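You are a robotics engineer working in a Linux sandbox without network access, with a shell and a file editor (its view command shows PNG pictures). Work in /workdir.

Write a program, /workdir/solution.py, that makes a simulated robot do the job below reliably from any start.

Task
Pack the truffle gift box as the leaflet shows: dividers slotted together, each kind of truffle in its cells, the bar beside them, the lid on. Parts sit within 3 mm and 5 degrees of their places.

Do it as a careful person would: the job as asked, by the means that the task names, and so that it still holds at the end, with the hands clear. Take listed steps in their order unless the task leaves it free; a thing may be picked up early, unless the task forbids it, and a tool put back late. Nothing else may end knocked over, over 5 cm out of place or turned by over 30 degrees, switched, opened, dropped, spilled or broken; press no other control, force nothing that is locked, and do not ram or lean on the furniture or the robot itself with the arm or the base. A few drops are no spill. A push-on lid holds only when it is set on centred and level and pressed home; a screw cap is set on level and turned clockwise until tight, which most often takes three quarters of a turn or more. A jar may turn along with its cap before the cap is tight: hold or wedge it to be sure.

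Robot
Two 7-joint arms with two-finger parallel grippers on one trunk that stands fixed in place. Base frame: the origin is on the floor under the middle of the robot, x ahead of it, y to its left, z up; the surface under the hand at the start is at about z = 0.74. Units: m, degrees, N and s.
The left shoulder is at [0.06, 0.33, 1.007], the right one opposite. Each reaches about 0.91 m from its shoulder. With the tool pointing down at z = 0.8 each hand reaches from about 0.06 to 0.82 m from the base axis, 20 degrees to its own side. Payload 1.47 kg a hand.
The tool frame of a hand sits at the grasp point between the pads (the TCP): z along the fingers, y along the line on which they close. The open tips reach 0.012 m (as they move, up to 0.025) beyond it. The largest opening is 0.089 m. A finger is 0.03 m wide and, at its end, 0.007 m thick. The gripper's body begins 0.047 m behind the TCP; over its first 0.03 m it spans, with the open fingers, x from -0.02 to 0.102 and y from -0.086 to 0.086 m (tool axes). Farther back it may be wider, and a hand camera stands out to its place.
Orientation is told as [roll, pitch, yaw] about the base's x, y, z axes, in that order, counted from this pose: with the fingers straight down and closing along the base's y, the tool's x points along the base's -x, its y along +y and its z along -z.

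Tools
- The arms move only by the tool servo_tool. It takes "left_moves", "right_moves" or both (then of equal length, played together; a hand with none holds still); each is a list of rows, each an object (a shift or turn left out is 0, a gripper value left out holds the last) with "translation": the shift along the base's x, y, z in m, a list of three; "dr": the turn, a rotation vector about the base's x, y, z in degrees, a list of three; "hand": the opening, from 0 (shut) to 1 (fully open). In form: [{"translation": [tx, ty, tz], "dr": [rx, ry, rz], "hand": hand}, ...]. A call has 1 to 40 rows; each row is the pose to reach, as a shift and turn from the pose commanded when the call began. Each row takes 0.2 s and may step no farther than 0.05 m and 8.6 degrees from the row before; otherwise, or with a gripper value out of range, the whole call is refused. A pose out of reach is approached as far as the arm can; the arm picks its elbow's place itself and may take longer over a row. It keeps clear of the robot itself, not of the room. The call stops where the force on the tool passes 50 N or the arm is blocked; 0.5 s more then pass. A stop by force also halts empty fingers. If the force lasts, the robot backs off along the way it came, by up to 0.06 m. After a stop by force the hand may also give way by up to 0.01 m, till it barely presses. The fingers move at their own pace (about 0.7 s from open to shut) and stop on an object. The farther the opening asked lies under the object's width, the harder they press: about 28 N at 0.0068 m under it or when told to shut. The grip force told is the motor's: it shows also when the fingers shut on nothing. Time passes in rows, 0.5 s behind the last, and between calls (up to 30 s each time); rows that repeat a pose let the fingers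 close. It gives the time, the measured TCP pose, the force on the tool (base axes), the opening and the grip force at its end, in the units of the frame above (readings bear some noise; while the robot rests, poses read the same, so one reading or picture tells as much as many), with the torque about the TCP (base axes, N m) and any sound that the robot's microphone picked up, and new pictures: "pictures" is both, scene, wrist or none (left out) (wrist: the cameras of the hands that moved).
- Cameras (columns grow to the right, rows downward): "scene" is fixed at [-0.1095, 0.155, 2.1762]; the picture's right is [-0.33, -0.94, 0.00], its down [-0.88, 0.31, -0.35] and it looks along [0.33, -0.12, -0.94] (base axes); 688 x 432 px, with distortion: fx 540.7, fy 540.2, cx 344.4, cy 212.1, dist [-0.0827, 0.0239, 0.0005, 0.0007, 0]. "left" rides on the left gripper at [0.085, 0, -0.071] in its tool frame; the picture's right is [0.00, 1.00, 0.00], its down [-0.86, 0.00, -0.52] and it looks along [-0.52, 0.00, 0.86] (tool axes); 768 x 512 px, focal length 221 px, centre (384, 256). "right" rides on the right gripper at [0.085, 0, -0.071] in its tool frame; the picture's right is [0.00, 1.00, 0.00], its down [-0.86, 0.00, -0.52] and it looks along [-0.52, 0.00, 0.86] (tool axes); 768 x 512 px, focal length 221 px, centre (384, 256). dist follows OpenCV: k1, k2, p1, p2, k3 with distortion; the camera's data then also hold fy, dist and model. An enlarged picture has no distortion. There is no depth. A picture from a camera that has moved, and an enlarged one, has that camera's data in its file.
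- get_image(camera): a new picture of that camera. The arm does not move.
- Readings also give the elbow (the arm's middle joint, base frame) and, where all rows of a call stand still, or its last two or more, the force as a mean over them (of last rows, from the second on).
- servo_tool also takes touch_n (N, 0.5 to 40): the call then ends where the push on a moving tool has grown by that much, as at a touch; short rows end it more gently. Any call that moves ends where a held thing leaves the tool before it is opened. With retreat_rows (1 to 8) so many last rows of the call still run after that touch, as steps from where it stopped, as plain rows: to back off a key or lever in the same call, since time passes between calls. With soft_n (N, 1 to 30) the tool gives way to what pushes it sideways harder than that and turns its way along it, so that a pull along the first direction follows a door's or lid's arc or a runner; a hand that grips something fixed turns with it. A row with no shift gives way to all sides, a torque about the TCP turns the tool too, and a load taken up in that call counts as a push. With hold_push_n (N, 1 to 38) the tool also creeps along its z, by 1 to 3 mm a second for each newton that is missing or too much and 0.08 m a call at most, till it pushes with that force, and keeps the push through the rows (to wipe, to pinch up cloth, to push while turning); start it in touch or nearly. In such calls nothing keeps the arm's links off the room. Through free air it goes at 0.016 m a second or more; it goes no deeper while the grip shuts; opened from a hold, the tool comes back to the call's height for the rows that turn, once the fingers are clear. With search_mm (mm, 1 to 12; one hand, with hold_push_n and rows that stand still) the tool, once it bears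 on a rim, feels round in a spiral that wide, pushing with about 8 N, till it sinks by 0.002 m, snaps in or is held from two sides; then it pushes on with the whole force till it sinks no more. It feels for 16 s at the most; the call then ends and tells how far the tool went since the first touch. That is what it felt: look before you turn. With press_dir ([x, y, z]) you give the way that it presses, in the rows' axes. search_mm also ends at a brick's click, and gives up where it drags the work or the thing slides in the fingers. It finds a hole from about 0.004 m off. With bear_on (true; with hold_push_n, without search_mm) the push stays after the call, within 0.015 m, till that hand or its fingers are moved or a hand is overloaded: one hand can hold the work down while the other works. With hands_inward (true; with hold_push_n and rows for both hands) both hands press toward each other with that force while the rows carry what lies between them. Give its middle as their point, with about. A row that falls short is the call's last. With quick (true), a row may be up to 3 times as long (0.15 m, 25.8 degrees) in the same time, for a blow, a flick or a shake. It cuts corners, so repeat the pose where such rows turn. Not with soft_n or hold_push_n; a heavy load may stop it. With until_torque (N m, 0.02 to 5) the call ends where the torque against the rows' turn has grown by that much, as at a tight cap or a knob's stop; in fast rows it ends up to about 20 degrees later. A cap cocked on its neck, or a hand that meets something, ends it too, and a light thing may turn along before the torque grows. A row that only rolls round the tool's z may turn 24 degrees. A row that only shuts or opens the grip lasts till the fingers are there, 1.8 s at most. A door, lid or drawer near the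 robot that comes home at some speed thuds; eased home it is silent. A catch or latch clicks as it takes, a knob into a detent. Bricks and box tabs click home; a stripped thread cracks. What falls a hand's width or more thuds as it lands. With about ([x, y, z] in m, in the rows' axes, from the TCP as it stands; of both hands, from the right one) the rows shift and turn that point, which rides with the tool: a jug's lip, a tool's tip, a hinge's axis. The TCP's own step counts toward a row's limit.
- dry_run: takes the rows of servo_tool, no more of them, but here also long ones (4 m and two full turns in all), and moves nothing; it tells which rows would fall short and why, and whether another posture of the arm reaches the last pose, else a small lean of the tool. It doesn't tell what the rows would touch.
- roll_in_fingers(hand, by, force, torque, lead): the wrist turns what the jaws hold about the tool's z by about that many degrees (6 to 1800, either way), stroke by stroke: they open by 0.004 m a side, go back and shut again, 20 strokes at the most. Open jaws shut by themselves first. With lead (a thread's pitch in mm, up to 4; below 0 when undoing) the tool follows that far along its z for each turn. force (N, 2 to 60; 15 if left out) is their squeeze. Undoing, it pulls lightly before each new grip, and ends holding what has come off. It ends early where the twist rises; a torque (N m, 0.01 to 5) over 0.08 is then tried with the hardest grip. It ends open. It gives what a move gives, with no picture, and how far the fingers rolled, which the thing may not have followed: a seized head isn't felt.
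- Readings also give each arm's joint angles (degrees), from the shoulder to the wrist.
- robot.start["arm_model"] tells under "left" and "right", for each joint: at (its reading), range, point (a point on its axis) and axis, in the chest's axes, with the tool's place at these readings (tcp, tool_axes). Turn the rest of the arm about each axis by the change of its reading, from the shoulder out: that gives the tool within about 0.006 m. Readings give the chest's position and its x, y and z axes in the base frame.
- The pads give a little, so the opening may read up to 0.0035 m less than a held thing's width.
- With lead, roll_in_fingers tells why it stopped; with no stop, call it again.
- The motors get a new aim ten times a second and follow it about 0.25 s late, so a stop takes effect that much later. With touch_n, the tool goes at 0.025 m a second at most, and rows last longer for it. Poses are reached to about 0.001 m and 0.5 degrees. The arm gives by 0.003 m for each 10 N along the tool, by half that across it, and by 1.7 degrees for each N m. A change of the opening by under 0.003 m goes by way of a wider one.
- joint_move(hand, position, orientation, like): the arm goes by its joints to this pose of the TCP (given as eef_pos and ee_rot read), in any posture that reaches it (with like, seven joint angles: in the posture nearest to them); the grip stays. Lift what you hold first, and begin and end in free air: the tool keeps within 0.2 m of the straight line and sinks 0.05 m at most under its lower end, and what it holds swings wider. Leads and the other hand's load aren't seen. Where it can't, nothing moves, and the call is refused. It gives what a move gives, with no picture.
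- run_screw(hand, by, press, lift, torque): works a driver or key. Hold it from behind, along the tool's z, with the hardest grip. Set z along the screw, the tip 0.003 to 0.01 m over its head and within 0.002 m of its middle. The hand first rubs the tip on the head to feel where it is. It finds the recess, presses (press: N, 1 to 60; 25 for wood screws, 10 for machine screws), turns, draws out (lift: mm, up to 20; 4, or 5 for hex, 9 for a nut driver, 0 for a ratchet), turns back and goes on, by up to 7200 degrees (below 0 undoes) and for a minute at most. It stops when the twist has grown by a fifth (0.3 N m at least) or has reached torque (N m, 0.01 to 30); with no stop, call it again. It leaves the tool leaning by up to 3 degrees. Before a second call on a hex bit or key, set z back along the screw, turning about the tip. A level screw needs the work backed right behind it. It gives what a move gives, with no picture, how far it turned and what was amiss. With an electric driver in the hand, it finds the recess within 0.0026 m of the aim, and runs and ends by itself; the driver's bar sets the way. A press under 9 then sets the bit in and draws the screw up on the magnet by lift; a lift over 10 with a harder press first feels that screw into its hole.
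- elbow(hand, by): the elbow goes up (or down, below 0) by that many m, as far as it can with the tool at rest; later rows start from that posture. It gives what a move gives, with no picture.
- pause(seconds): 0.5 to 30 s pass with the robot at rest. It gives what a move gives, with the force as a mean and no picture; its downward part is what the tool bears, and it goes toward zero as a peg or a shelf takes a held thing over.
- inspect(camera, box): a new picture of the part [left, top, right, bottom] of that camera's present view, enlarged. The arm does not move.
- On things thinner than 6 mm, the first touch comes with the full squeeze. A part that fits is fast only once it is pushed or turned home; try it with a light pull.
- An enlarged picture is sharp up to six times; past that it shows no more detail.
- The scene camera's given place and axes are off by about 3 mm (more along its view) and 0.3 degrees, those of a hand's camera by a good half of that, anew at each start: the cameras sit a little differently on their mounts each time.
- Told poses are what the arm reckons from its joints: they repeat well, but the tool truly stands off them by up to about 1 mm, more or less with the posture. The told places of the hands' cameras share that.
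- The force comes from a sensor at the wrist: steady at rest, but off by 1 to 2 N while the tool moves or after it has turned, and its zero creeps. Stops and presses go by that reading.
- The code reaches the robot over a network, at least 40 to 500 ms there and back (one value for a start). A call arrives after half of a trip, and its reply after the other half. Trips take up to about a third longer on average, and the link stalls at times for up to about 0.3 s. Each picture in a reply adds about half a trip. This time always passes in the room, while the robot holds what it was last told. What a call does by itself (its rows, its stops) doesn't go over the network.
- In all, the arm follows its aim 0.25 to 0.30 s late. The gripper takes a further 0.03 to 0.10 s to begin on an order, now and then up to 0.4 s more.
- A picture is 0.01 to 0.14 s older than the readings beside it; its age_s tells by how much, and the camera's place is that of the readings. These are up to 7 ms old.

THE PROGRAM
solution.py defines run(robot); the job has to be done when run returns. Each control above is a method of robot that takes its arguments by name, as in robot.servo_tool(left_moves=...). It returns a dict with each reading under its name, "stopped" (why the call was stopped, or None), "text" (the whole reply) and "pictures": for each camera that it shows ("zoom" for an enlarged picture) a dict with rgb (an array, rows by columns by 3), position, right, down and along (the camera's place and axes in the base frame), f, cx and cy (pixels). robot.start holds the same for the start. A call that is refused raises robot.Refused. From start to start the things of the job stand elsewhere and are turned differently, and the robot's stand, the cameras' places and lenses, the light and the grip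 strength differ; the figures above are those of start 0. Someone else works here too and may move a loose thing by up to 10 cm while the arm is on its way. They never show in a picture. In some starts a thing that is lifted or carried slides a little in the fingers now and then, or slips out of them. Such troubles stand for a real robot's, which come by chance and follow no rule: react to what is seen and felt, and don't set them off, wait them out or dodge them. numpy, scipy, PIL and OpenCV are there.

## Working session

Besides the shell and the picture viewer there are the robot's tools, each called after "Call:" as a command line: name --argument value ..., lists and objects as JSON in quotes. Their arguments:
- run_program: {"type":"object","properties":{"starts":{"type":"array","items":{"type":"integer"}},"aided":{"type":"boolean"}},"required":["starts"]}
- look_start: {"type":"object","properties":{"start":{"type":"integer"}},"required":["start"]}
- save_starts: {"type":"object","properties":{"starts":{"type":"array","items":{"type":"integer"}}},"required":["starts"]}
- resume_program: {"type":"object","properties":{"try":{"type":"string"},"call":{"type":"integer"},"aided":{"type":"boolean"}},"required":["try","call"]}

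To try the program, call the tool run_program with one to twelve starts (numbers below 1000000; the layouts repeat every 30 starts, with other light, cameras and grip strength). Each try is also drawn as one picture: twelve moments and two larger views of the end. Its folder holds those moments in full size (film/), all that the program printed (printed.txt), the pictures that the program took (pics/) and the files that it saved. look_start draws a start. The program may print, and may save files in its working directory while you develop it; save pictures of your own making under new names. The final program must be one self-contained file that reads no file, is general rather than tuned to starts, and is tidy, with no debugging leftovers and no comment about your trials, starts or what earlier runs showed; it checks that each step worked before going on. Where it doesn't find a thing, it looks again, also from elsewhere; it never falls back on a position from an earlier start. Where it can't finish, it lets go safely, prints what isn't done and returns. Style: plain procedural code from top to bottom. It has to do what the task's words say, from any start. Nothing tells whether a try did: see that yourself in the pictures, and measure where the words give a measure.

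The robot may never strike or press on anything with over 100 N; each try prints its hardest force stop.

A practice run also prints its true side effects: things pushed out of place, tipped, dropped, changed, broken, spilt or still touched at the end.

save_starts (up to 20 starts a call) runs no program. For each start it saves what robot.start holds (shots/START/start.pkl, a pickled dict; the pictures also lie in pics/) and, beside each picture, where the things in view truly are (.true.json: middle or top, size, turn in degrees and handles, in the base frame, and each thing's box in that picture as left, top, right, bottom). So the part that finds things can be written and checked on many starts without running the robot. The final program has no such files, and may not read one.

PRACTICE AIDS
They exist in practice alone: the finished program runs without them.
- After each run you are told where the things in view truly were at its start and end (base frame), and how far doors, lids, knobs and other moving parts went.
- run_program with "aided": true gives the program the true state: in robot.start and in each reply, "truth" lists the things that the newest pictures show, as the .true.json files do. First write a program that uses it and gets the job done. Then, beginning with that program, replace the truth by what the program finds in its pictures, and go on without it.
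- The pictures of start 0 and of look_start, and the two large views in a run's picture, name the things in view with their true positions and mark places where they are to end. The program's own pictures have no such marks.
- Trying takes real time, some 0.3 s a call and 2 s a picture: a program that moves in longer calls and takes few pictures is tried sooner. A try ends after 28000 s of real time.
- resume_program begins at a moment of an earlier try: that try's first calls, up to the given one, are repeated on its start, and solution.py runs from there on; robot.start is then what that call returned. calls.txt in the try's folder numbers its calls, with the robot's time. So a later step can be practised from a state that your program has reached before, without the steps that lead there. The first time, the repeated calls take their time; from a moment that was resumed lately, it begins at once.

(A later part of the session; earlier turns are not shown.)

```bash
cd /workdir && ls parts && wc -l parts/*.py && cat build.sh && cat parts/36_fallen.py parts/47_mending.py
```

```text
10_base.py
15_parts.py
20_motion.py
25_routes.py
30_vision.py
32_edges.py
34_truffles.py
36_fallen.py
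40_looking.py
45_handling.py
47_mending.py
50_job.py
52_dividers.py
54_truffles.py
56_bar_lid.py
60_run.py
   79 parts/10_base.py
  135 parts/15_parts.py
  139 parts/20_motion.py
  117 parts/25_routes.py
  148 parts/30_vision.py
  103 parts/32_edges.py
   92 parts/34_truffles.py
   78 parts/36_fallen.py
  114 parts/40_looking.py
  167 parts/45_handling.py
  155 parts/47_mending.py
   77 parts/50_job.py
   60 parts/52_dividers.py
  286 parts/54_truffles.py
  130 parts/56_bar_lid.py
   34 parts/60_run.py
 1914 total
#!/bin/bash
# usage: build.sh [driver ...]
cd /workdir; cat parts/*.py > solution.py
for d in "$@"; do cat drv/$d.py >> solution.py; done
python3 -m py_compile solution.py && wc -l solution.py


# ---------------------------------------------------------------- fallen things in pictures

def colour_votes(view, item):
    """1 where the thing's colour shows unaccounted for, 0 where other things account for it, -1 where it is absent."""
    others = [other for other in state.things if other is not item and other.name not in ('leaflet', 'wall')]
    seen = shares(view)[item.colour]
    if item.colour == GOLD:
        tint = tints(cv2.GaussianBlur(view.rgb, (0, 0), 1.2)) - state.white[view.hand]
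        woody = np.degrees(np.arctan2(tint[..., 0], -tint[..., 1])) > GOLD_HUE
        seen = seen * (1 - woody * open_pixels(view, [state.box]))
    if item.colour == ORANGE:
        shaded = (shares(view)[COCOA] + shares(view)[CUP]) * (1 + 0.5 * open_pixels(view, others))
        seen = seen * (2 - 0.5 * covered(view, others, [ORANGE])) + shaded
    else:
        seen = seen * (2 - covered(view, others, [item.colour, HIDDEN]))
    return cv2.GaussianBlur(np.float32((seen - 1) * open_pixels(view, named('leaflet'))), (0, 0), 1.2)


def fit_colour(views, item):
    """Finds a thing that may lie any way by its colour; returns the shares of it that the views show, added up."""
    chance, corners = np.random.default_rng(0), corners_of(item.blocks)
    middle, size = (corners.min(0) + corners.max(0)) / 2, np.ptp(corners, axis=0)
    inner = [np.add(b, [0.0007, -0.0007] * 3 + [0]) for b in item.blocks if b[6] == item.colour]
    points = chance.permutation(surface_points(inner))[:150] - middle
    votes = [colour_votes(view, item) for view in views]
    layers = [np.insert(PLAN[on_table(PLAN, -0.02)], 2, TABLE + height, 1) for height in np.arange(0.002, 0.05, 0.006)]
    seeds = np.vstack([layer[sum(sample(vote, project(view, layer)) for view, vote in zip(views, votes)) > 0.7]
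                       for layer in layers])
    if not len(seeds):
        return 0
    rolls = 15 if item.name == 'lid' else 180
    turns = Rotation.from_euler('xyz', chance.uniform(-1, 1, (6000, 3)) * [rolls, 15, 180], degrees=True).as_matrix()
    places = chance.choice(seeds, 6000) - np.einsum('nij,nj->ni', turns, chance.choice(points, 6000))
    turns[0], places[0] = item.frame[:3, :3], apply(item.frame, middle)
    for spread in np.geomspace(1, 0.02, 30):
        spots = points @ turns.transpose(0, 2, 1) + places[:, None]
        seen = np.array([sample(vote, project(view, spots)).mean(1) for view, vote in zip(views, votes)])
        sights = np.array([unit(places - view.camera[:3, 3]) for view in views])
        areas = abs(np.einsum('vni,nij->vnj', sights, turns)) @ unit(1 / size)
        sunk = np.maximum(0, TABLE - spots[..., 2].min(1))
        best = np.argsort(200 * sunk - (seen * areas).sum(0))[:150]
        score, item.frame = seen[:, best[0]].sum(), pose(turns[best[0]], places[best[0]]) @ shift(*-middle)
        parents = np.tile(best, 6)
        steps = chance.normal(0, spread, (len(parents), 6)) * [0.02, 0.006, 0.006, np.radians(rolls) / 6, 0.1, 0.1]
        steps[:len(best)] = 0
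        places = places[parents] + np.einsum('nij,nj->ni', turns[parents], steps[:, :3])
        turns = turns[parents] @ Rotation.from_rotvec(steps[:, 3:]).as_matrix()
    return score


def fit_lit(views, item, spread, reach=0.008):
    """As fit, but the bar at rest is orange only on its upper face, and brown on the shaded ones."""
    if item.name != 'bar':
        return fit(views, item, spread, reach)
    up, body = item.frame[2, :3], BAR[0][:6]
    top = body + 1e-6 * (np.tile([1, -1], 3) + 2 * np.repeat(np.sign(up) * (abs(up) == abs(up).max()), 2))
    item.blocks = [[*body, COCOA], [*top, ORANGE]]
    share = fit(views, item, spread, reach)
    item.blocks = list(BAR)
    return share


def turn_right_way(views, item):
    """Of the four ways in which a cuboid fills its outline, takes that in which its notches or letters show best."""
    half = shift(z=item.blocks[0][5] / 2)
    frames = [item.frame @ half @ flip @ inv(half) for flip in (np.eye(4), *(turn(axis, 180) for axis in 'xyz'))]
    along = np.arange(-14, 15)[:, None, None] * [0.0005, 0, 0]
    contrasts = np.zeros((4, 13))
    for view, (i, frame) in itertools.product(views, enumerate(frames)):
        profile = sample(tints(cv2.GaussianBlur(view.rgb, (0, 0), 1.2)), project(view, apply(frame, item.signs + along)))
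        steps = [norm(profile[8:21] - beside, axis=2) for beside in (profile[:13], profile[16:])]
        eye = view.camera[:3, 3]
        hidden = cast([thing('', frame, item.blocks)], eye, apply(frame, item.signs) - eye)[0] < 0.97
        contrasts[i] += np.where(hidden, 0.2, np.sqrt(np.minimum(*steps))).mean(1)
    item.frame = frames[contrasts.max(1).argmax()]
    return contrasts.max(1)


# ---------------------------------------------------------------- cuboids: dividers and bar

def thickness_of(item, side=0):
    """What lies between the fingers when they come from above (side 0) or from one of the other long sides."""
    return item.blocks[0][5] if side % 2 else 2 * item.blocks[0][3]


def is_flat(item, side):
    return thickness_of(item, side + 1) < item.depth


def feel_of(item, side):
    """How far the fingers go on past a grip on a flat side, unless they touch what the thing lies on."""
    return 0.005 if is_flat(item, side) else 0


def side_grip(item, side, along, yaw, roll=0, pitch=0):
    """A grip on a long side, with the hand rolled about the thing's length and pitched along it."""
    depth = 0.0008 if is_flat(item, side) else item.depth
    lower_edge = thickness_of(item, side) / 2 * np.sin(np.radians(abs(roll))) * (thickness_of(item, side) > 0.01)
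    face = shift(z=item.blocks[0][5] / 2) @ turn('x', 90 * side) @ shift(along, 0, thickness_of(item, side + 1) / 2)
    leaning = shift(z=-depth / 2) @ turn('x', roll) @ turn('y', pitch)
    return face @ leaning @ tool_at((0, 0, tip_depth(0.01) - depth / 2 - lower_edge), yaw)


def top_grips(hand, item, rolls=range(-36, 37, 2), pitches=(0,)):
    """The grips, with their costs, by which this hand can set the thing into the box."""
    return [(60 * abs(roll) + 150 * abs(pitch) + 15000 * abs(along), side_grip(item, 0, along, yaw, roll, pitch))
            for (along, yaw), pitch in itertools.product(item.holds, pitches)
            if seat_for(hand, item.seats, side_grip(item, 0, along, yaw, 0, pitch)) is not None for roll in rolls]


def passing_grips(hand, item, side, rolls=(0,)):
    """Any grips on this side; cheaper where they leave the other hand room for a grip on the top."""
    wanted = np.array([grip[0, 3] for _, grip in top_grips(OTHER[hand], item, [0])])
    end = item.blocks[0][1]
    return [(1500 + 60 * abs(roll) + 3000 * abs(along) + 1500 * (abs(wanted - along) < 0.048).all()
             + 1500 * (abs(along) > end - 0.005), side_grip(item, side, along, yaw, roll))
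            for along, yaw, roll in itertools.product(np.linspace(-end - 0.002, end + 0.002, 17), (0, 180), rolls)]


def hold_square(hand, item):
    """Takes hold of a cuboid, which the pads have centred and turned square, unless it is a card caught askew."""
    grip = inv(tool(hand)) @ item.frame
    normal = max((sign * grip[:3, k] for k in (1, 2) for sign in (-1, 1)), key=lambda axis: axis[1])
    askew = np.arccos(min(1, normal[1]))
    caught = is_flat(item, 1) and width(hand) > 0.01 and askew > np.radians(10)
    squaring = Rotation.from_rotvec(unit(np.cross(normal, [0, 1, 0])) * askew * (not caught)).as_matrix()
    grip = shift(z=0.02) @ pose(squaring) @ shift(z=-0.02) @ grip
    item.frame = tool(hand) @ shift(y=-apply(grip, corners_of(item.blocks))[:, 1].mean()) @ grip
    take_hold(hand, item)


def meetings(giver, item, grips, opening):
    """Poses in the air where the other hand can take the held thing by one of these grips, best first."""
    taker, held, options = OTHER[giver], inv(item.grip), []
    outlines = {giver: outline_of(giver), taker: outline_of(taker, opening)}
    fingers = [thing('fingers', held, gripper_blocks(width(giver) + FINGER_ROOM))]
    things = [other for other in state.things if other is not item]
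    for cost, grip in grips:
        if abs(held[:3, 2] @ grip[:3, 2]) > 0.5 or clearance(grip, outlines[taker], fingers, -1) < 0.008:
            continue
        holds = {giver: held, taker: grip}
        leftward, up = unit(holds['right'][:3, 2] - holds['left'][:3, 2]), -unit(held[:3, 2] + grip[:3, 2])
        for back, yaw in itertools.product((0.03, 0.09), range(-45, 46, 15)):
            place = shift(state.box.frame[0, 3] - back, np.clip(state.box.frame[1, 3], -0.1, 0.1), TABLE + 0.12)
            frame = place @ turn('z', yaw) @ pose([np.cross(leftward, up), leftward, up])
            tools = {hand: frame @ holds[hand] for hand in HANDS}
            if all(within_reach(h, tools[h]) and clearance(tools[h], outlines[h], things) > 0.02 for h in HANDS):
                twisted = sum(max(0, abs(wrist_angle(hand, tools[hand]) - 180) - 120) for hand in HANDS)
                options.append((cost + 4 * abs(yaw) + 10 * twisted + 500 * back, frame, grip))
    return sorted(options, key=lambda option: option[0])


def hand_over(giver, item, side, grips):
    """Passes the held thing to the other hand, by one of these grips on this side; True if that hand has it."""
    taker, thickness = OTHER[giver], thickness_of(item, side)
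    for _, frame, grip in meetings(giver, item, grips, thickness + FINGER_ROOM)[:6]:
        park(taker)
        if not (travel(giver, frame @ inv(item.grip))
                and travel(taker, backed(frame @ grip, 0.05), thickness + FINGER_ROOM, then=[frame @ grip])):
            continue
        views = [snap(hand, extent_of(item, 0.01)) for hand in (taker, giver)]
        if fit(views, item, SPREAD * [3, 2, 2, 10, 2, 2], reach=0.006) > 0.4:
            take_hold(giver, item)
        state.held[giver] = None
        if grasp(taker, tool(giver) @ item.grip @ grip, thickness, feel_of(item, side)):
            hold_square(taker, item)
            set_fingers(giver, width(giver) + FINGER_ROOM)
            move(giver, backed(state.aim[giver], 0.07))
            return True
        state.held[giver] = item
    return False


# ---------------------------------------------------------------- picking up what has fallen

def find_fallen(hand, item):
    """Seeks a thing round where it was lost, then on the whole table, and measures it; returns the hand for it."""
    forget(item)
    around = np.append(item.frame[:2, 3], TABLE) + CUBE * [0.17, 0.17, 0]
    for aside, enough in ((None, 0.5), (0, 0.4), (-0.06, 0.3)):
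        park(OTHER[hand])
        views = [look_from(hand, around, side) for side in WIDE_SIDES] if aside is None else survey(aside)
        if fit_colour(views, item) > 0.25:
            hand = call_hand(item.frame[:3, 3], hand)
            across = unit(np.cross(UP, item.frame[:3, 0]))
            views = [look_from(hand, extent_of(item, 0.015), 0.19 * UP + step * across) for step in (0, -0.11, 0.11)]
            if (fit_colour(views, item) > 0.6 and fit_lit(views, item, SPREAD * [3, 3, 3, 8, 4, 4], 0.006) > enough
                    and extent_of(item)[:, 2].min() > TABLE - 0.006):
                state.things.append(item)
                if item.name != 'lid':
                    turn_right_way(views, item)
                return hand
    raise Stuck(f'a fallen {item.name} is nowhere to be seen')


def pick_cuboid(hand, item):
    """Picks up a cuboid however it lies, and passes it on till it is held by its top; returns that hand, or None."""
    upper = sorted(range(4), key=lambda side: (item.frame @ side_grip(item, side, 0, 0))[2, 2])[:2]
    for room, side in itertools.product((FINGER_ROOM, 0.005), upper):
        final = top_grips(hand, item) if side == 0 else []
        grips = final + passing_grips(hand, item, side, range(-42, 43, 6))
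        grip = approach(hand, item, grips, thickness_of(item, side) + room)
        if grip is not None:
            break
    if grip is None or not grasp(hand, item.frame @ grip, thickness_of(item, side), feel_of(item, side)):
        return None
    hold_square(hand, item)
    move(hand, raised(state.aim[hand], 0.035), step=0.008)
    if any(grip is other for _, other in final):
        return hand
    for _ in range(4):
        if hand_over(hand, item, 0, top_grips(OTHER[hand], item, [0])):
            return OTHER[hand]
        if not any(hand_over(hand, item, side, passing_grips(OTHER[hand], item, side)) for side in range(4)):
            break
        hand = OTHER[hand]
    raise Stuck(f'a fallen {item.name} cannot be turned upright')


def put_in(hand, item, pick_up, pick_again, insert):
    """Picks a part up and sets it in, anew from wherever it falls or sits wrong; True if it went in at once."""
    for attempt in range(8):
        try:
            if attempt:
                hand = find_fallen(hand, item)
            holder = pick_again(hand, item) if attempt else pick_up(hand, item)
            if holder and insert(holder, item):
                return attempt == 0
        except Dropped:
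            print(f'The {item.name} slipped out of the fingers.')
    raise Stuck(f'the {item.name} cannot be brought to its place')
```

```bash
cd /workdir && cat parts/45_handling.py parts/56_bar_lid.py
```

```text
# ---------------------------------------------------------------- picking and placing

def backed(frame, distance):
    return frame @ shift(z=-distance)


def raised(frame, height):
    return shift(z=height) @ frame


def lower(hand, goal, force, beyond=0.0):
    """Goes to the goal, or a little beyond, unless it touches first; returns how far it stayed short."""
    way = unit(goal[:3, 3] - state.aim[hand][:3, 3])
    move(hand, shift(*beyond * way) @ goal, step=0.004, touch_n=force)
    return float((goal[:3, 3] - tool(hand)[:3, 3]) @ way)


def take_hold(hand, item):
    item.grip, item.taken_at = inv(tool(hand)) @ item.frame, item.frame[:3, 3].copy()
    state.held[hand] = item


def let_go(hand, opening):
    state.held[hand] = None
    set_fingers(hand, opening)


def approach(hand, base, grips, opening, height=0.035, floor=TABLE):
    """Brings the hand over the best of these (cost, tool pose on a thing) that is free; returns it, or None."""
    outline, things, options = outline_of(hand, opening), obstacles(hand, but=[base]), []
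    ranked = [(cost + effort(hand, state.aim[hand], base.frame @ grip), grip) for cost, grip in grips
              if all(within_reach(hand, backed(base.frame @ grip, back)) for back in (0, height))]
    for cost, grip in sorted(ranked, key=lambda option: option[0]):
        if sum(total < cost for total, _ in options) >= 12:
            break
        gaps = (clearance(backed(base.frame @ grip, back), outline, things, floor) for back in (0, 0.012, height))
        gaps = list(itertools.takewhile(lambda gap: gap > 0.0005, gaps))
        if len(gaps) == 3:
            options.append((cost + 40000 * max(0, 0.005 - min(gaps)), grip))
    for _, grip in sorted(options, key=lambda option: option[0])[:12]:
        if travel(hand, backed(base.frame @ grip, height), opening, then=[base.frame @ grip]):
            return grip
    return None


def grasp(hand, goal, thickness, beyond=0.0):
    """Goes in to a grip and shuts the fingers; True if they hold something about this thick, else it backs off."""
    opening = width(hand)
    move(hand, backed(goal, 0.02))
    if lower(hand, goal, 5, beyond) < 0.002 and 0.5 * thickness < set_fingers(hand, 0) < thickness + 0.003:
        return True
    set_fingers(hand, opening)
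    move(hand, backed(goal, 0.035))
    return False


def still_there(hand, item):
    """A last look from over the grip; True if the thing has hardly moved."""
    before = item.frame
    if fit([snap(hand, extent_of(item, 0.01))], item, reach=0.004) < 0.55:
        item.frame = before
        locate(item, hand)
        return False
    distance, angle = difference(before, item.frame)
    return distance < 0.005 and angle < 3


def pick(hand, base, grips, thickness):
    """Shuts the fingers by one of these (cost, grip) on a thing that stands on the table; True if they hold."""
    for _ in range(4):
        grip = approach(hand, base, grips, thickness + FINGER_ROOM)
        if grip is None:
            return False
        if still_there(hand, base):
            return grasp(hand, base.frame @ grip, thickness)
    return False


def seat_for(hand, seats, grip):
    """Of these seats in the box, the lowest that this grip can serve, with the least turning; or None."""
    outline, things, usable = outline_of(hand, 0.03), named('leaflet') + named('wall'), []
    for seat in seats:
        goal = state.box.frame @ seat @ grip
        if all(within_reach(hand, raised(goal, z)) for z in (0, 0.05)) and clearance(goal, outline, things, 0) > 0.005:
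            usable.append((effort(hand, state.aim[hand], goal) + 200000 * seat[2, 3], seat))
    return min(usable, key=lambda option: option[0])[1] if usable else None


def clear_of_box(hand, seat, grip, opening):
    """The seat, raised until the fingers have room to open there."""
    outline = outline_of(hand, opening)
    return next(raised(seat, z) for z in np.arange(0, 0.2, 0.0005)
                if clearance(state.box.frame @ raised(seat, z) @ grip, outline, [state.box]) > 0.0013)


def watch_box(hand, farther=0):
    """Sets the idle hand's camera where it sees the box from the side, out of the working hand's way."""
    if state.watching != hand or farther:
        offset = np.array([-0.16, (0.25 + farther) * np.sign(SHOULDER[hand][1]), 0.19])
        points = apply(state.box.frame, corners_of([block(123, 81, (0, 60), HIDDEN)]))
        room = thing('room', shift(*state.box.frame[:3, 3]), [block(185, 185 + 1000 * farther, (0, 400), HIDDEN)])
        look_from(hand, points, offset, 0.004, [room])
        state.watching = hand


def box_views(hand, points):
    """Pictures from the working and the watching hand, with the box measured in them; None if it has moved."""
    hands = [hand] + [state.watching] * (state.watching == OTHER[hand])
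    views, before = [snap(h, points) for h in hands], state.box.frame
    if fit(views, state.box) > 0.5:
        return views
    state.box.frame = before
    look_again(state.box, hand)
    return None


def view_from_above(hand, points, height):
    """A picture from straight above these points of the box, with the box measured in it."""
    for _ in range(3):
        before = state.box.frame
        view = look_from(hand, apply(before, points), height * UP)
        if fit([view], state.box, reach=0.004) > 0.45:
            return view
        state.box.frame = before
        locate(state.box, hand)
    raise Stuck('the box cannot be measured')


def line_up(hand, item, hover, spread):
    """Carries the held thing to just over a seat in the box and measures both there; returns the seat."""
    for _ in range(6):
        for farther in (0, 0.06, 0.14):
            watch_box(OTHER[hand], farther)
            seat, grip = seat_for(hand, item.seats, inv(item.grip)), inv(item.grip)
            if seat is not None and travel(hand, state.box.frame @ seat @ hover @ grip,
                                           then=[raised(state.box.frame @ seat @ grip, z) for z in (0.03, 0)]):
                break
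        else:
            raise Stuck(f'there is no way to the box with the {item.name}')
        views = box_views(hand, np.vstack([extent_of(state.box), extent_of(item, 0.01)]))
        if views and fit(views, item, spread) > 0.5:
            fit(views[:1], item, spread * [1, 1, 0, 0, 0, 1], reach=0.004)
            take_hold(hand, item)
            distance, angle = difference(item.frame, state.box.frame @ seat @ hover)
            if distance < 0.005 and angle < 2:
                return seat
    raise Stuck(f'the {item.name} cannot be lined up with the box')


def is_home(views, item, seat, spread):
    """Whether these pictures show the thing on its seat."""
    item.frame = state.box.frame @ seat
    if not views or fit_lit(views, item, spread) < 0.4:
        return False
    distance, angle = difference(item.frame, state.box.frame @ seat)
    return distance < 0.0025 and angle < 4


def joins_box(views, item, seat, spread):
    """Whether a thing that was let go in the box is home; if so, it counts as a part of the box from now on."""
    if not is_home(views, item, seat, spread):
        return False
    forget(item)
    state.box.blocks += moved_blocks(seat, item.blocks)
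    return True


# ---------------------------------------------------------------- the bar

def pick_bar(hand, bar):
    park(OTHER[hand])
    locate(bar, hand)
    if not pick(hand, bar, top_grips(hand, bar, range(-28, 29, 4), (0, -8, 8)), thickness_of(bar)):
        return None
    hold_square(hand, bar)
    move(hand, backed(state.aim[hand], 0.03), step=0.008)
    return hand


def insert_bar(hand, bar):
    """Stands the bar on the orange strip; True if it is seen to be there with its letters up."""
    for nudge in (-0.0004, -0.002, 0.001):
        seat = line_up(hand, bar, shift(z=0.042), SPREAD * [2, 0.4, 2, 2, 3, 0.5])
        goal = state.box.frame @ shift(nudge) @ clear_of_box(hand, seat, inv(bar.grip), 0.026) @ inv(bar.grip)
        move(hand, raised(goal, 0.03))
        if lower(hand, goal, 5) < 0.008:
            break
        move(hand, raised(goal, 0.04), step=0.006)
    else:
        raise Stuck('the bar does not go in')
    let_go(hand, 0.026)
    move(hand, raised(goal, 0.04))
    views = [view_from_above(hand, apply(seat @ shift(y=side), CUBE * [0.085, 0.085, 0.027]), 0.22)
             for side in (-0.025, 0.025)]
    turn_right_way(views, bar)
    return tilt_of(bar.frame[:3, 2]) < 90 and joins_box(views, bar, seat, SPREAD * [3, 3, 0, 0, 0, 3])


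def pack_bar():
    bar = state.bar
    bar.colour, bar.depth = ORANGE, 0.007
    bar.holds = list(itertools.product((0, 0.015, -0.015, 0.03, -0.03, 0.042, -0.042), (0, 180)))
    bar.seats = [shift(BAR_PLACE, 0, FLOOR) @ turn('z', yaw) for yaw in (90, -90)]
    bar.signs = np.array([(x, y, 0.027) for x in np.arange(-0.04, 0.04, 0.001) for y in (-0.002, 0.002)])
    if not put_in('right', bar, pick_bar, pick_cuboid, insert_bar) or box_was_moved():
        pack_truffles()


# ---------------------------------------------------------------- the lid

BOW_WIDTH = 0.036


def bow_grips(hand, lid):
    grips = [tool_at((0, 0, 0.0415 + tip_depth(0.03)), yaw) for yaw in range(0, 360, 90)]
    return [(0, grip) for grip in grips if seat_for(hand, lid.seats, grip) is not None]


def seat_under(lid):
    """The seat over which the lid sits squarely on the box, or None."""
    for seat in lid.seats:
        distance, angle = difference(lid.frame, state.box.frame @ seat)
        if distance < 0.008 and angle < 2:
            return seat
    return None


def pick_lid(hand, lid):
    park(OTHER[hand])
    locate(lid, hand)
    if not pick(hand, lid, bow_grips(hand, lid), BOW_WIDTH):
        return None
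    lid.first_place = lid.frame
    take_hold(hand, lid)
    move(hand, raised(state.aim[hand], 0.04), step=0.008)
    return hand


def lay_aside(hand, lid):
    """Puts the held lid back on the table, if there is room, and goes over the truffles again; True if it did."""
    aside = lid.first_place @ inv(lid.grip)
    if (clearance(lid.first_place, surface_points(lid.blocks), obstacles(hand), 0) < 0
            or not travel(hand, raised(aside, 0.02), then=[aside])):
        return False
    lower(hand, aside, 4, beyond=0.004)
    let_go(hand, BOW_WIDTH + FINGER_ROOM)
    move(hand, raised(aside, 0.05))
    pack_truffles()
    return True


def pick_fallen_lid(hand, lid):
    """Takes the lid however it lies; one that fell askew on the box may have shifted the truffles."""
    grip = approach(hand, lid, bow_grips(hand, lid), BOW_WIDTH + FINGER_ROOM)
    if (grip is None or fit([snap(hand, extent_of(lid, 0.01))], lid, SPREAD * 2, reach=0.006) < 0.45
            or not grasp(hand, lid.frame @ grip, BOW_WIDTH)):
        return None
    take_hold(hand, lid)
    if seat_under(lid) is not None:
        return hand
    on_box = clearance(lid.frame, surface_points(lid.blocks), [state.box], 0) < 0.003
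    move(hand, raised(state.aim[hand], 0.045), step=0.008)
    return pick_lid('left', lid) if on_box and lay_aside(hand, lid) else hand


def lower_lid(hand, lid):
    """Brings the held lid level over the box and down on it; returns its seat, or None if it was laid aside."""
    for _ in range(4):
        seat = line_up(hand, lid, shift(z=0.04), SPREAD * [2, 2, 2, 3, 3, 3])
        if box_was_moved() and lay_aside(hand, lid):
            return None
        goal = state.box.frame @ seat @ inv(lid.grip)
        move(hand, raised(goal, 0.034))
        if lower(hand, goal, 6) < 0.003:
            return seat
        move(hand, raised(goal, 0.04), step=0.006)
    raise Stuck('the lid does not go on')


def set_lid_on(hand, lid):
    """Sets the lid on and presses it home; True if it is seen to be there."""
    seat = lower_lid(hand, lid) if seat_under(lid) is None else seat_under(lid)
    if seat is None:
        return False
    lower(hand, raised(state.aim[hand], -0.012), 15)
    let_go(hand, BOW_WIDTH + FINGER_ROOM)
    move(hand, raised(state.aim[hand], 0.055))
    return is_home([snap(h, extent_of(lid, 0.01)) for h in (hand, OTHER[hand])], lid, seat, SPREAD * 2)


def close_lid():
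    lid = state.lid
    lid.colour, lid.first_place = PURPLE, lid.frame
    lid.seats = [shift(z=FLOOR) @ turn('z', yaw) for yaw in (0, 180)]
    put_in('left', lid, pick_lid, pick_fallen_lid, set_lid_on)
```

```bash
cd /workdir && cat parts/10_base.py parts/15_parts.py parts/20_motion.py parts/25_routes.py
```

```text
import itertools
from types import SimpleNamespace

import cv2
import numpy as np
from scipy.spatial.transform import Rotation

inv = np.linalg.inv
norm = np.linalg.norm
state = SimpleNamespace()


class Stuck(Exception):
    """The job cannot go on."""


class Dropped(Exception):
    """A held thing has left the fingers, somewhere on the way from where it was taken."""


# ---------------------------------------------------------------- poses

DOWN = np.diag([-1.0, 1.0, -1.0])
UP = np.array([0.0, 0.0, 1.0])


def pose(axes=np.eye(3), place=(0, 0, 0)):
    result = np.eye(4)
    result[:3, :3] = axes
    result[:3, 3] = place
    return result


def shift(x=0.0, y=0.0, z=0.0):
    return pose(place=(x, y, z))


def turn(axis, degrees):
    return pose(Rotation.from_euler(axis, degrees, degrees=True).as_matrix())


def twist(step):
    return pose(Rotation.from_rotvec(step[3:]).as_matrix(), step[:3])


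def apply(frame, points):
    return np.asarray(points) @ frame[:3, :3].T + frame[:3, 3]


def unit(vector):
    return vector / (norm(vector, axis=-1, keepdims=True) + 1e-12)


def wrap(degrees, period=360):
    return (degrees + period / 2) % period - period / 2


def heading(vector):
    return np.degrees(np.arctan2(vector[1], vector[0]))


def tilt_of(axis):
    return np.degrees(np.arccos(np.clip(axis[..., 2], -1, 1)))


def lean_to(axis):
    """The shortest turn that takes the vertical to this axis, as a rotation vector."""
    return unit(np.cross(UP, axis)) * np.radians(tilt_of(axis))[..., None]


def difference(a, b):
    """Distance in metres and angle in degrees between two poses."""
    angle = Rotation.from_matrix(a[:3, :3].T @ b[:3, :3]).magnitude()
    return norm(a[:3, 3] - b[:3, 3]), np.degrees(angle)


def tool_at(place, yaw, pitch=0.0):
    """A tool pose with the fingers down; a positive pitch raises the camera's side."""
    return shift(*place) @ turn('z', yaw) @ turn('y', pitch) @ pose(DOWN)


# ---------------------------------------------------------------- the parts

TABLE = 0.74
NEUTRAL, PURPLE, GOLD, ORANGE, CUP, COCOA, COCONUT, PISTACHIO, RASPBERRY, WOOD, PRINT, HIDDEN = range(12)
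KINDS = {COCOA: 'cocoa', COCONUT: 'coconut', PISTACHIO: 'pistachio', RASPBERRY: 'raspberry'}

# Each colour as log(red/green), log(blue/green) and log brightness against white, then their spreads.
COLOURS = np.array([[0.00, 0.01, -0.30, 0.025, 0.026, 0.70],
                    [0.37, 0.28, -0.90, 0.090, 0.070, 0.50],
                    [0.19, -0.40, -0.70, 0.070, 0.090, 0.50],
                    [0.55, -0.66, -0.55, 0.090, 0.170, 0.50],
                    [0.19, -0.07, -1.50, 0.065, 0.050, 0.35],
                    [0.33, -0.16, -1.10, 0.040, 0.045, 0.35],
                    [0.03, -0.04, -0.20, 0.016, 0.019, 0.45],
                    [-0.14, -0.60, -0.70, 0.060, 0.130, 0.45],
                    [0.68, 0.22, -0.65, 0.090, 0.070, 0.45],
                    [0.23, -0.34, -0.75, 0.030, 0.060, 0.40],
                    [0.00, 0.01, -0.30, 0.025, 0.026, 0.70]], np.float32)
GOLD_HUE = 28
SHADE = np.float32([0.04, -0.075, 0])  # how white things warm as their log brightness falls by one

# The box's frame lies on the table under its middle, with x toward the orange strip.
FLOOR = 0.005
WALL_TOP = 0.027
DIVIDER_HEIGHT = 0.020
SHORT_PLACES = [-0.0665, -0.0175, 0.0315, 0.0805]
LONG_PLACES = [0.0245, -0.0245]
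LONG_MIDDLE = -0.0125
BAR_PLACE = 0.1025
COLUMNS = [-0.091, -0.042, 0.007, 0.056]
ROWS = [0.049, 0.0, -0.049]
PATTERN = [[COCOA, COCONUT, PISTACHIO, RASPBERRY],
           [RASPBERRY, COCOA, COCONUT, PISTACHIO],
           [PISTACHIO, RASPBERRY, COCOA, COCONUT]]

# A truffle's frame lies in the middle of its ball, with z from the cup to the top.
BALL = 0.016
CUP_RIM = (0.0167, -0.0035)
CUP_FOOT = (0.013, -0.017)


def block(x, y, z, colour):
    """A cuboid; x and y are ranges in millimetres, or half widths about zero."""
    ranges = [r if isinstance(r, tuple) else (-r, r) for r in (x, y, z)]
    return [end / 1000 for r in ranges for end in sorted(r)] + [colour]


def ring(inner, outer, z, colour, corners=True):
    """Four cuboids round a rectangle."""
    span = outer if corners else inner
    return ([block(span[0], (s * inner[1], s * outer[1]), z, colour) for s in (-1, 1)]
            + [block((s * inner[0], s * outer[0]), span[1], z, colour) for s in (-1, 1)])


BOX = ([block(122.75, 80.9, (0.5, 5), PURPLE), block((93, 112), 60, (4, 5.2), ORANGE)]
       + ring((114, 72), (117, 75), (5, 25.4), GOLD, corners=False)
       + ring((114, 72), (115.2, 73.2), (25.4, 27), GOLD, corners=False)
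       + [block((1000 * x - 7, 1000 * x + 7), (66 * s, 72 * s), (5, 24), HIDDEN)
          for x in SHORT_PLACES for s in (-1, 1)])
LID = (ring((118.2, 76.25), (121.2, 79.25), (0, 37), PURPLE)
       + ring((105.9, 65.9), (121.2, 79.25), (37, 38.5), PURPLE)
       + [block(6, 79.6, (38.3, 38.8), GOLD), block(18, 18, (38.5, 57), HIDDEN)]
       + [block(7, (79 * s, 80 * s), (0, 38), HIDDEN) for s in (-1, 1)])
SHORT = [block(71, 1.5, (0, 20), GOLD)]
LONG = [block(100.5, 1.5, (0, 20), GOLD)]
BAR = [block(60, 9.5, (0, 27), ORANGE)]
RACK_PITCH = 0.033
RACK = [block(60, 95, (0, 5), WOOD)] + [block((45 * s, 55 * s), (y - 6, y + 6), (5, 15), WOOD)
                                        for s in (-1, 1) for y in 1000 * RACK_PITCH * np.arange(-2.5, 3)]
LEAFLET = [block((0, 150), 212, (0, 303), PRINT)]
LEAFLET_LEAN = 30
WALL = [block((0, 200), 1500, (0, 1000), HIDDEN)]
WALL_BEHIND_LEAFLET = 0.203
TABLE_DEPTH, TABLE_WIDTH = 0.49, 0.98
TRUFFLE = [block(16.5, 16.5, (-17, 15), HIDDEN)]


def thing(name, frame, blocks, **more):
    return SimpleNamespace(name=name, frame=frame, blocks=list(blocks), **more)


def named(name):
    return [item for item in state.things if item.name == name]


def forget(item):
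    state.things = [other for other in state.things if other is not item]


def on_table(points, aside=0.02):
    """Whether these points lie over the table, or no farther than this beyond its ends."""
    behind, across = np.moveaxis(points[..., :2] - named('wall')[0].frame[:2, 3], -1, 0)
    return (behind > -TABLE_DEPTH) & (behind < 0.01) & (abs(across) < TABLE_WIDTH / 2 + aside)


def corners_of(blocks):
    return np.array([corner for b in blocks for corner in itertools.product(b[0:2], b[2:4], b[4:6])])


def moved_blocks(frame, blocks):
    """The cuboids of a part that sits squarely at this frame in another."""
    result = []
    for b in blocks:
        corners = apply(frame, corners_of([b]))
        middle, half = corners.mean(0), np.round(abs(frame[:3, :3])) @ np.subtract(b[1:6:2], b[0:6:2]) / 2
        result.append(list(np.column_stack([middle - half, middle + half]).ravel()) + [b[6]])
    return result


def rack_slot(index):
    return shift(0, (index - 2.5) * RACK_PITCH, FLOOR)


def racked(indices):
    return [b for i in indices for b in moved_blocks(rack_slot(i), SHORT if i < 4 else LONG)]


def tip_depth(opening):
    """How far the finger tips reach beyond the tool's point."""
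    return 0.0249 - 2.5 * (opening - 0.017) ** 2


def gripper_blocks(opening):
    tip, half = 1000 * tip_depth(opening), 500 * opening
    blocks = [block((-24, 30), 52, (-100, -47), HIDDEN), block(45, 50, (-280, -100), HIDDEN),
              block((-56, -30), 18, (-121, -79), HIDDEN), block((71, 108), 17, (-98, -62), HIDDEN),
              block((30, 80), 8, (-125, -85), HIDDEN)]
    for s in (-1, 1):
        blocks += [block(16, (s * half, s * (half + 6.6)), (tip - 9, tip), HIDDEN),
                   block(16, (s * half, s * (half + 13.5)), (tip - 42, tip - 9), HIDDEN),
                   block(14, (s * half, s * (half + 28)), (-47, tip - 42), HIDDEN),
                   block(8, (s * half, s * (53 + 0.76 * half)), (-62, tip - 58), HIDDEN)]
    return blocks


# ---------------------------------------------------------------- moving the arms

HANDS = ('left', 'right')
OTHER = {'left': 'right', 'right': 'left'}
SHOULDER = {'left': np.array([0.06, 0.33, 1.007]), 'right': np.array([0.06, -0.33, 1.007])}
FULL_OPENING = 0.0888
FINGER_ROOM = 0.011


def reading(hand, name):
    return np.array(state.reply[f'{hand}_{name}'])


def width(hand):
    return float(reading(hand, 'width'))


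def tool(hand):
    axes = Rotation.from_euler('xyz', reading(hand, 'ee_rot'), degrees=True).as_matrix()
    return pose(axes @ DOWN, reading(hand, 'eef_pos'))


def gripper(hand):
    return thing('hand', tool(hand), gripper_blocks(width(hand)))


def bearing(hand, place):
    return heading(place - SHOULDER[hand])


def yaw_and_lean(frame):
    lean = lean_to(-frame[:3, 2])
    upright = Rotation.from_rotvec(-lean).as_matrix() @ frame[:3, :3] @ DOWN
    return heading(upright[:, 0]), lean


def wrist_angle(hand, frame):
    """The tool's yaw counted from one stop of the last joint; the other stop is near 360."""
    return (yaw_and_lean(frame)[0] - bearing(hand, frame[:3, 3])) % 360


def within_reach(hand, frame):
    along = frame[:3, 2]
    arm = frame[:3, 3] - 0.247 * along - SHOULDER[hand]
    stretch = np.hypot(arm @ along, norm(np.cross(arm, along)) - 0.076)
    return 0.12 < stretch < 0.64 and frame[0, 3] > 0.22 and 25 < wrist_angle(hand, frame) < 335


def effort(hand, start, goal):
    """How much turning, in degrees, the way between two tool poses takes."""
    leaning = np.degrees(norm(yaw_and_lean(goal)[1] - yaw_and_lean(start)[1]))
    return abs(wrist_angle(hand, goal) - wrist_angle(hand, start)) + leaning


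def path(hand, start, goal, step):
    """Poses along the straight line, turning the way that keeps the last joint off its stops."""
    lean0, lean1 = yaw_and_lean(start)[1], yaw_and_lean(goal)[1]
    wrist0, wrist1 = wrist_angle(hand, start), wrist_angle(hand, goal)
    swing = wrap(bearing(hand, goal[:3, 3]) - bearing(hand, start[:3, 3]))
    turning = np.hypot(wrist1 - wrist0 + swing, np.degrees(norm(lean1 - lean0)))
    count = int(max(norm(goal[:3, 3] - start[:3, 3]) / step, turning / 7.5)) + 1
    poses = []
    for part in np.arange(1, count + 1) / count:
        axes = Rotation.from_rotvec(lean0 + part * (lean1 - lean0)).as_matrix()
        yaw = yaw_and_lean(start)[0] + part * (wrist1 - wrist0 + swing)
        poses.append(pose(axes, start[:3, 3] + part * (goal[:3, 3] - start[:3, 3])) @ tool_at((0, 0, 0), yaw))
    return poses


def rows_for(hand, poses):
    start, rows, last = state.aim[hand], [], np.zeros(3)
    for p in poses:
        turned = Rotation.from_matrix(p[:3, :3] @ start[:3, :3].T).as_rotvec(degrees=True)
        last = min(turned, turned - 360 * unit(turned), key=lambda option: norm(option - last))
        rows.append({'translation': (p[:3, 3] - start[:3, 3]).tolist(), 'dr': last.tolist()})
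    return rows


def servo(hand, poses, opening=None, **options):
    """Plays the poses and keeps track of the commanded one; True if the last was reached."""
    rows, start, aim = rows_for(hand, poses), state.aim[hand][:3, 3], poses[-1].copy()
    if opening is not None:
        for row in rows:
            row['hand'] = float(np.clip(opening / FULL_OPENING, 0, 1))
    state.reply = state.robot.servo_tool(**{hand + '_moves': rows}, **options)
    now = tool(hand)
    if state.reply['stopped']:
        line = unit(aim[:3, 3] - start)
        aim[:3, 3] = start + line * (line @ (now[:3, 3] - start))
    elif norm(aim[:3, 3] - start) > 0.1:
        aim[:3, 3] += 0.25 * (now[:3, 3] - aim[:3, 3])
    distance, angle = difference(now, aim)
    on_course = distance < 0.004 and angle < 2.5
    state.aim[hand] = aim if on_course else now
    for holder, held in state.held.items():
        if held:
            held.frame = tool(holder) @ held.grip
            if reading(holder, 'grip_force') < 1.5 or width(holder) < 0.001:
                state.held[holder] = None
                held.frame[:3, 3] = (held.frame[:3, 3] + held.taken_at) / 2
                set_fingers(holder, width(holder) + FINGER_ROOM)
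                raise Dropped(held)
    return on_course and not state.reply['stopped']


def play(hand, poses, opening=None, **options):
    poses = poses + poses[-1:]
    return all(servo(hand, poses[first:first + 36], opening, **options) for first in range(0, len(poses), 36))


def move(hand, goal, step=0.015, **options):
    return play(hand, path(hand, state.aim[hand], goal, step), **options)


def set_fingers(hand, opening):
    servo(hand, [state.aim[hand]] * 2, opening)
    return width(hand)


def can_follow(hand, poses):
    rows = rows_for(hand, poses)[::-1][::1 + len(poses) // 30][::-1]
    return 'every row is in reach' in state.robot.dry_run(**{hand + '_moves': rows})['text']


def take_posture(hand, goal):
    """Goes to a pose in free air with the elbow up, in the plane of the arm; False if the joints find no way."""
    joint = wrist_angle(hand, goal) - 180
    swing = bearing(hand, goal[:3, 3])
    like = [-swing, -15, 0, 110, 0, 80, joint] if hand == 'left' else [swing, -15, 0, 110, 0, 80, -joint]
    angles = Rotation.from_matrix(goal[:3, :3] @ DOWN).as_euler('xyz', degrees=True)
    try:
        state.reply = state.robot.joint_move(hand=hand, position=goal[:3, 3].tolist(),
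                                             orientation=angles.tolist(), like=[float(j) for j in like])
    except state.robot.Refused:
        return False
    state.aim[hand] = tool(hand)
    return True


# ---------------------------------------------------------------- keeping clear of things

def surface_points(blocks):
    points = []
    for b in blocks:
        sizes = np.subtract(b[1:6:2], b[0:6:2])
        counts = (sizes / max(0.006, 0.4 * sizes.min())).astype(int) + 2
        grid = np.indices(counts).reshape(3, -1).T / (counts - 1)
        points.append(b[0:6:2] + sizes * grid[(grid % 1 == 0).any(1)])
    return np.vstack(points)


def outline_of(hand, opening=None):
    """Points on the gripper, in the tool's frame."""
    return surface_points(gripper_blocks(width(hand) if opening is None else opening))


def laden_outline(hand, opening):
    """Points on the gripper, at the wider of its present opening and this one, and on what it holds."""
    points, held = outline_of(hand, max(width(hand), opening or 0)), state.held[hand]
    return np.vstack([points, apply(held.grip, surface_points(held.blocks))]) if held else points


def obstacles(hand, but=()):
    things = [item for item in state.things if all(item is not other for other in (state.held[hand], *but))]
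    return things + [gripper(OTHER[hand])]


def clearance(frame, outline, things, floor=TABLE):
    """The least gap, up to 0.05 m, between an outline at this pose and the things or the floor."""
    points = apply(frame, outline)
    gap = min(0.05, points[:, 2].min() - floor)
    for item in things:
        local, extent = apply(inv(item.frame), points), np.array(item.blocks)
        low, high = extent[:, 0:6:2], extent[:, 1:6:2]
        local = local[((local > low.min(0) - max(gap, 0)) & (local < high.max(0) + max(gap, 0))).all(1)]
        if len(local) and item.name == 'truffle':
            gap = min(gap, norm(local, axis=1).min() - CUP_RIM[0])
        elif len(local):
            beyond = np.maximum(low - local[:, None], local[:, None] - high)
            extra = 0.03 if item.name == 'hand' else 0
            gap = min(gap, (norm(np.maximum(beyond, 0), axis=2) + np.minimum(beyond.max(2), 0)).min() - extra)
    return gap


def routes(hand, start, goal):
    """Ways between two poses, as their stops: straight, then higher and nearer; a load stays over the table."""
    yield [start, goal]
    nearest = named('wall')[0].frame[0, 3] - TABLE_DEPTH + 0.08 if state.held[hand] else 0.28
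    for back, lift in sorted(itertools.product((0, 0.06, 0.13, 0.2, 0.3), (0, 0.03, 0.07, 0.15, 0.25)), key=sum):
        corners = [start.copy(), goal.copy()]
        for corner in corners:
            corner[0, 3] = min(corner[0, 3], max(nearest, start[0, 3] - back, goal[0, 3] - back))
            corner[2, 3] = max(start[2, 3], goal[2, 3]) + lift
        if all(within_reach(hand, corner) for corner in corners):
            yield [start, *corners, goal]


def poses_through(hand, stops, step):
    """The poses along a route, with a short halt at each stop so that the arm does not cut the corner."""
    for start, stop in zip(stops, stops[1:]):
        yield from path(hand, start, stop, step) + [stop]


def room_at(frame, outline, things):
    """The gap to the things and to the leaflet, and the height over anything that may have been moved unseen."""
    return np.array([clearance(frame, outline, things), clearance(frame, outline, named('leaflet'), 0) - 0.005,
                     apply(frame, outline)[:, 2].min() - TABLE - 0.045])


def has_room(frame, outline, things, margin, ends):
    """Whether this pose keeps the margin; near an end of the way, that end's room is enough."""
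    usual = [room - 0.0015 + 0.25 * max(0, norm(frame[:3, 3] - place) - 0.012) for place, room in ends]
    return (room_at(frame, outline, things) > np.minimum(margin, np.min(usual, 0))).all()


def follow_route(hand, goal, opening=None, then=()):
    """Goes to a pose by a clear way; False if there is none. The poses in `then` must be in reach from there."""
    start, things = state.aim[hand], obstacles(hand)
    outline, opening = laden_outline(hand, opening), None if state.held[hand] else opening
    ends = [(end[:3, 3], room_at(end, outline, things)) for end in (start, goal)]
    refusals = 0
    for margin, stops in itertools.product((0.02, 0.009, 0.003), routes(hand, start, goal)):
        if all(has_room(p, outline, things, margin, ends) for p in poses_through(hand, stops, 0.01)):
            poses = list(poses_through(hand, stops, 0.035))[:-1]
            if can_follow(hand, poses + list(then)):
                return play(hand, poses, opening)
            refusals += 1
            if refusals == 3:
                break
    return False


def untwist(hand):
    """Gives the arm its plain posture high over the table: far out if the upper arm leans forward, else near."""
    for out in (0.2, 0) if reading(hand, 'joint angles')[1] > 0 else (0, 0.2):
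        start, goal = state.aim[hand], shift(out) @ PARKING[hand]
        if not follow_route(hand, goal):
            lift = max(0, min(0.12, goal[2, 3] - start[2, 3])) * UP
            way = np.vstack([np.linspace(0, lift, 6), np.linspace(lift, goal[:3, 3] - start[:3, 3], 30)])
            play(hand, [shift(*step) @ start for step in way])
        if state.aim[hand][2, 3] > TABLE + 0.3 and take_posture(hand, goal):
            return


def travel(hand, goal, opening=None, then=()):
    """Follows a route; an arm that has wound up is untwisted first, or with a load only if it finds no way."""
    if state.watching == hand:
        state.watching = None
    joints = reading(hand, 'joint angles')
    if abs(joints[2]) > 60 or abs(joints[4]) > 100 or joints[5] < 0:
        if state.held[hand] and follow_route(hand, goal, opening, then):
            return True
        untwist(hand)
    return follow_route(hand, goal, opening, then)
```

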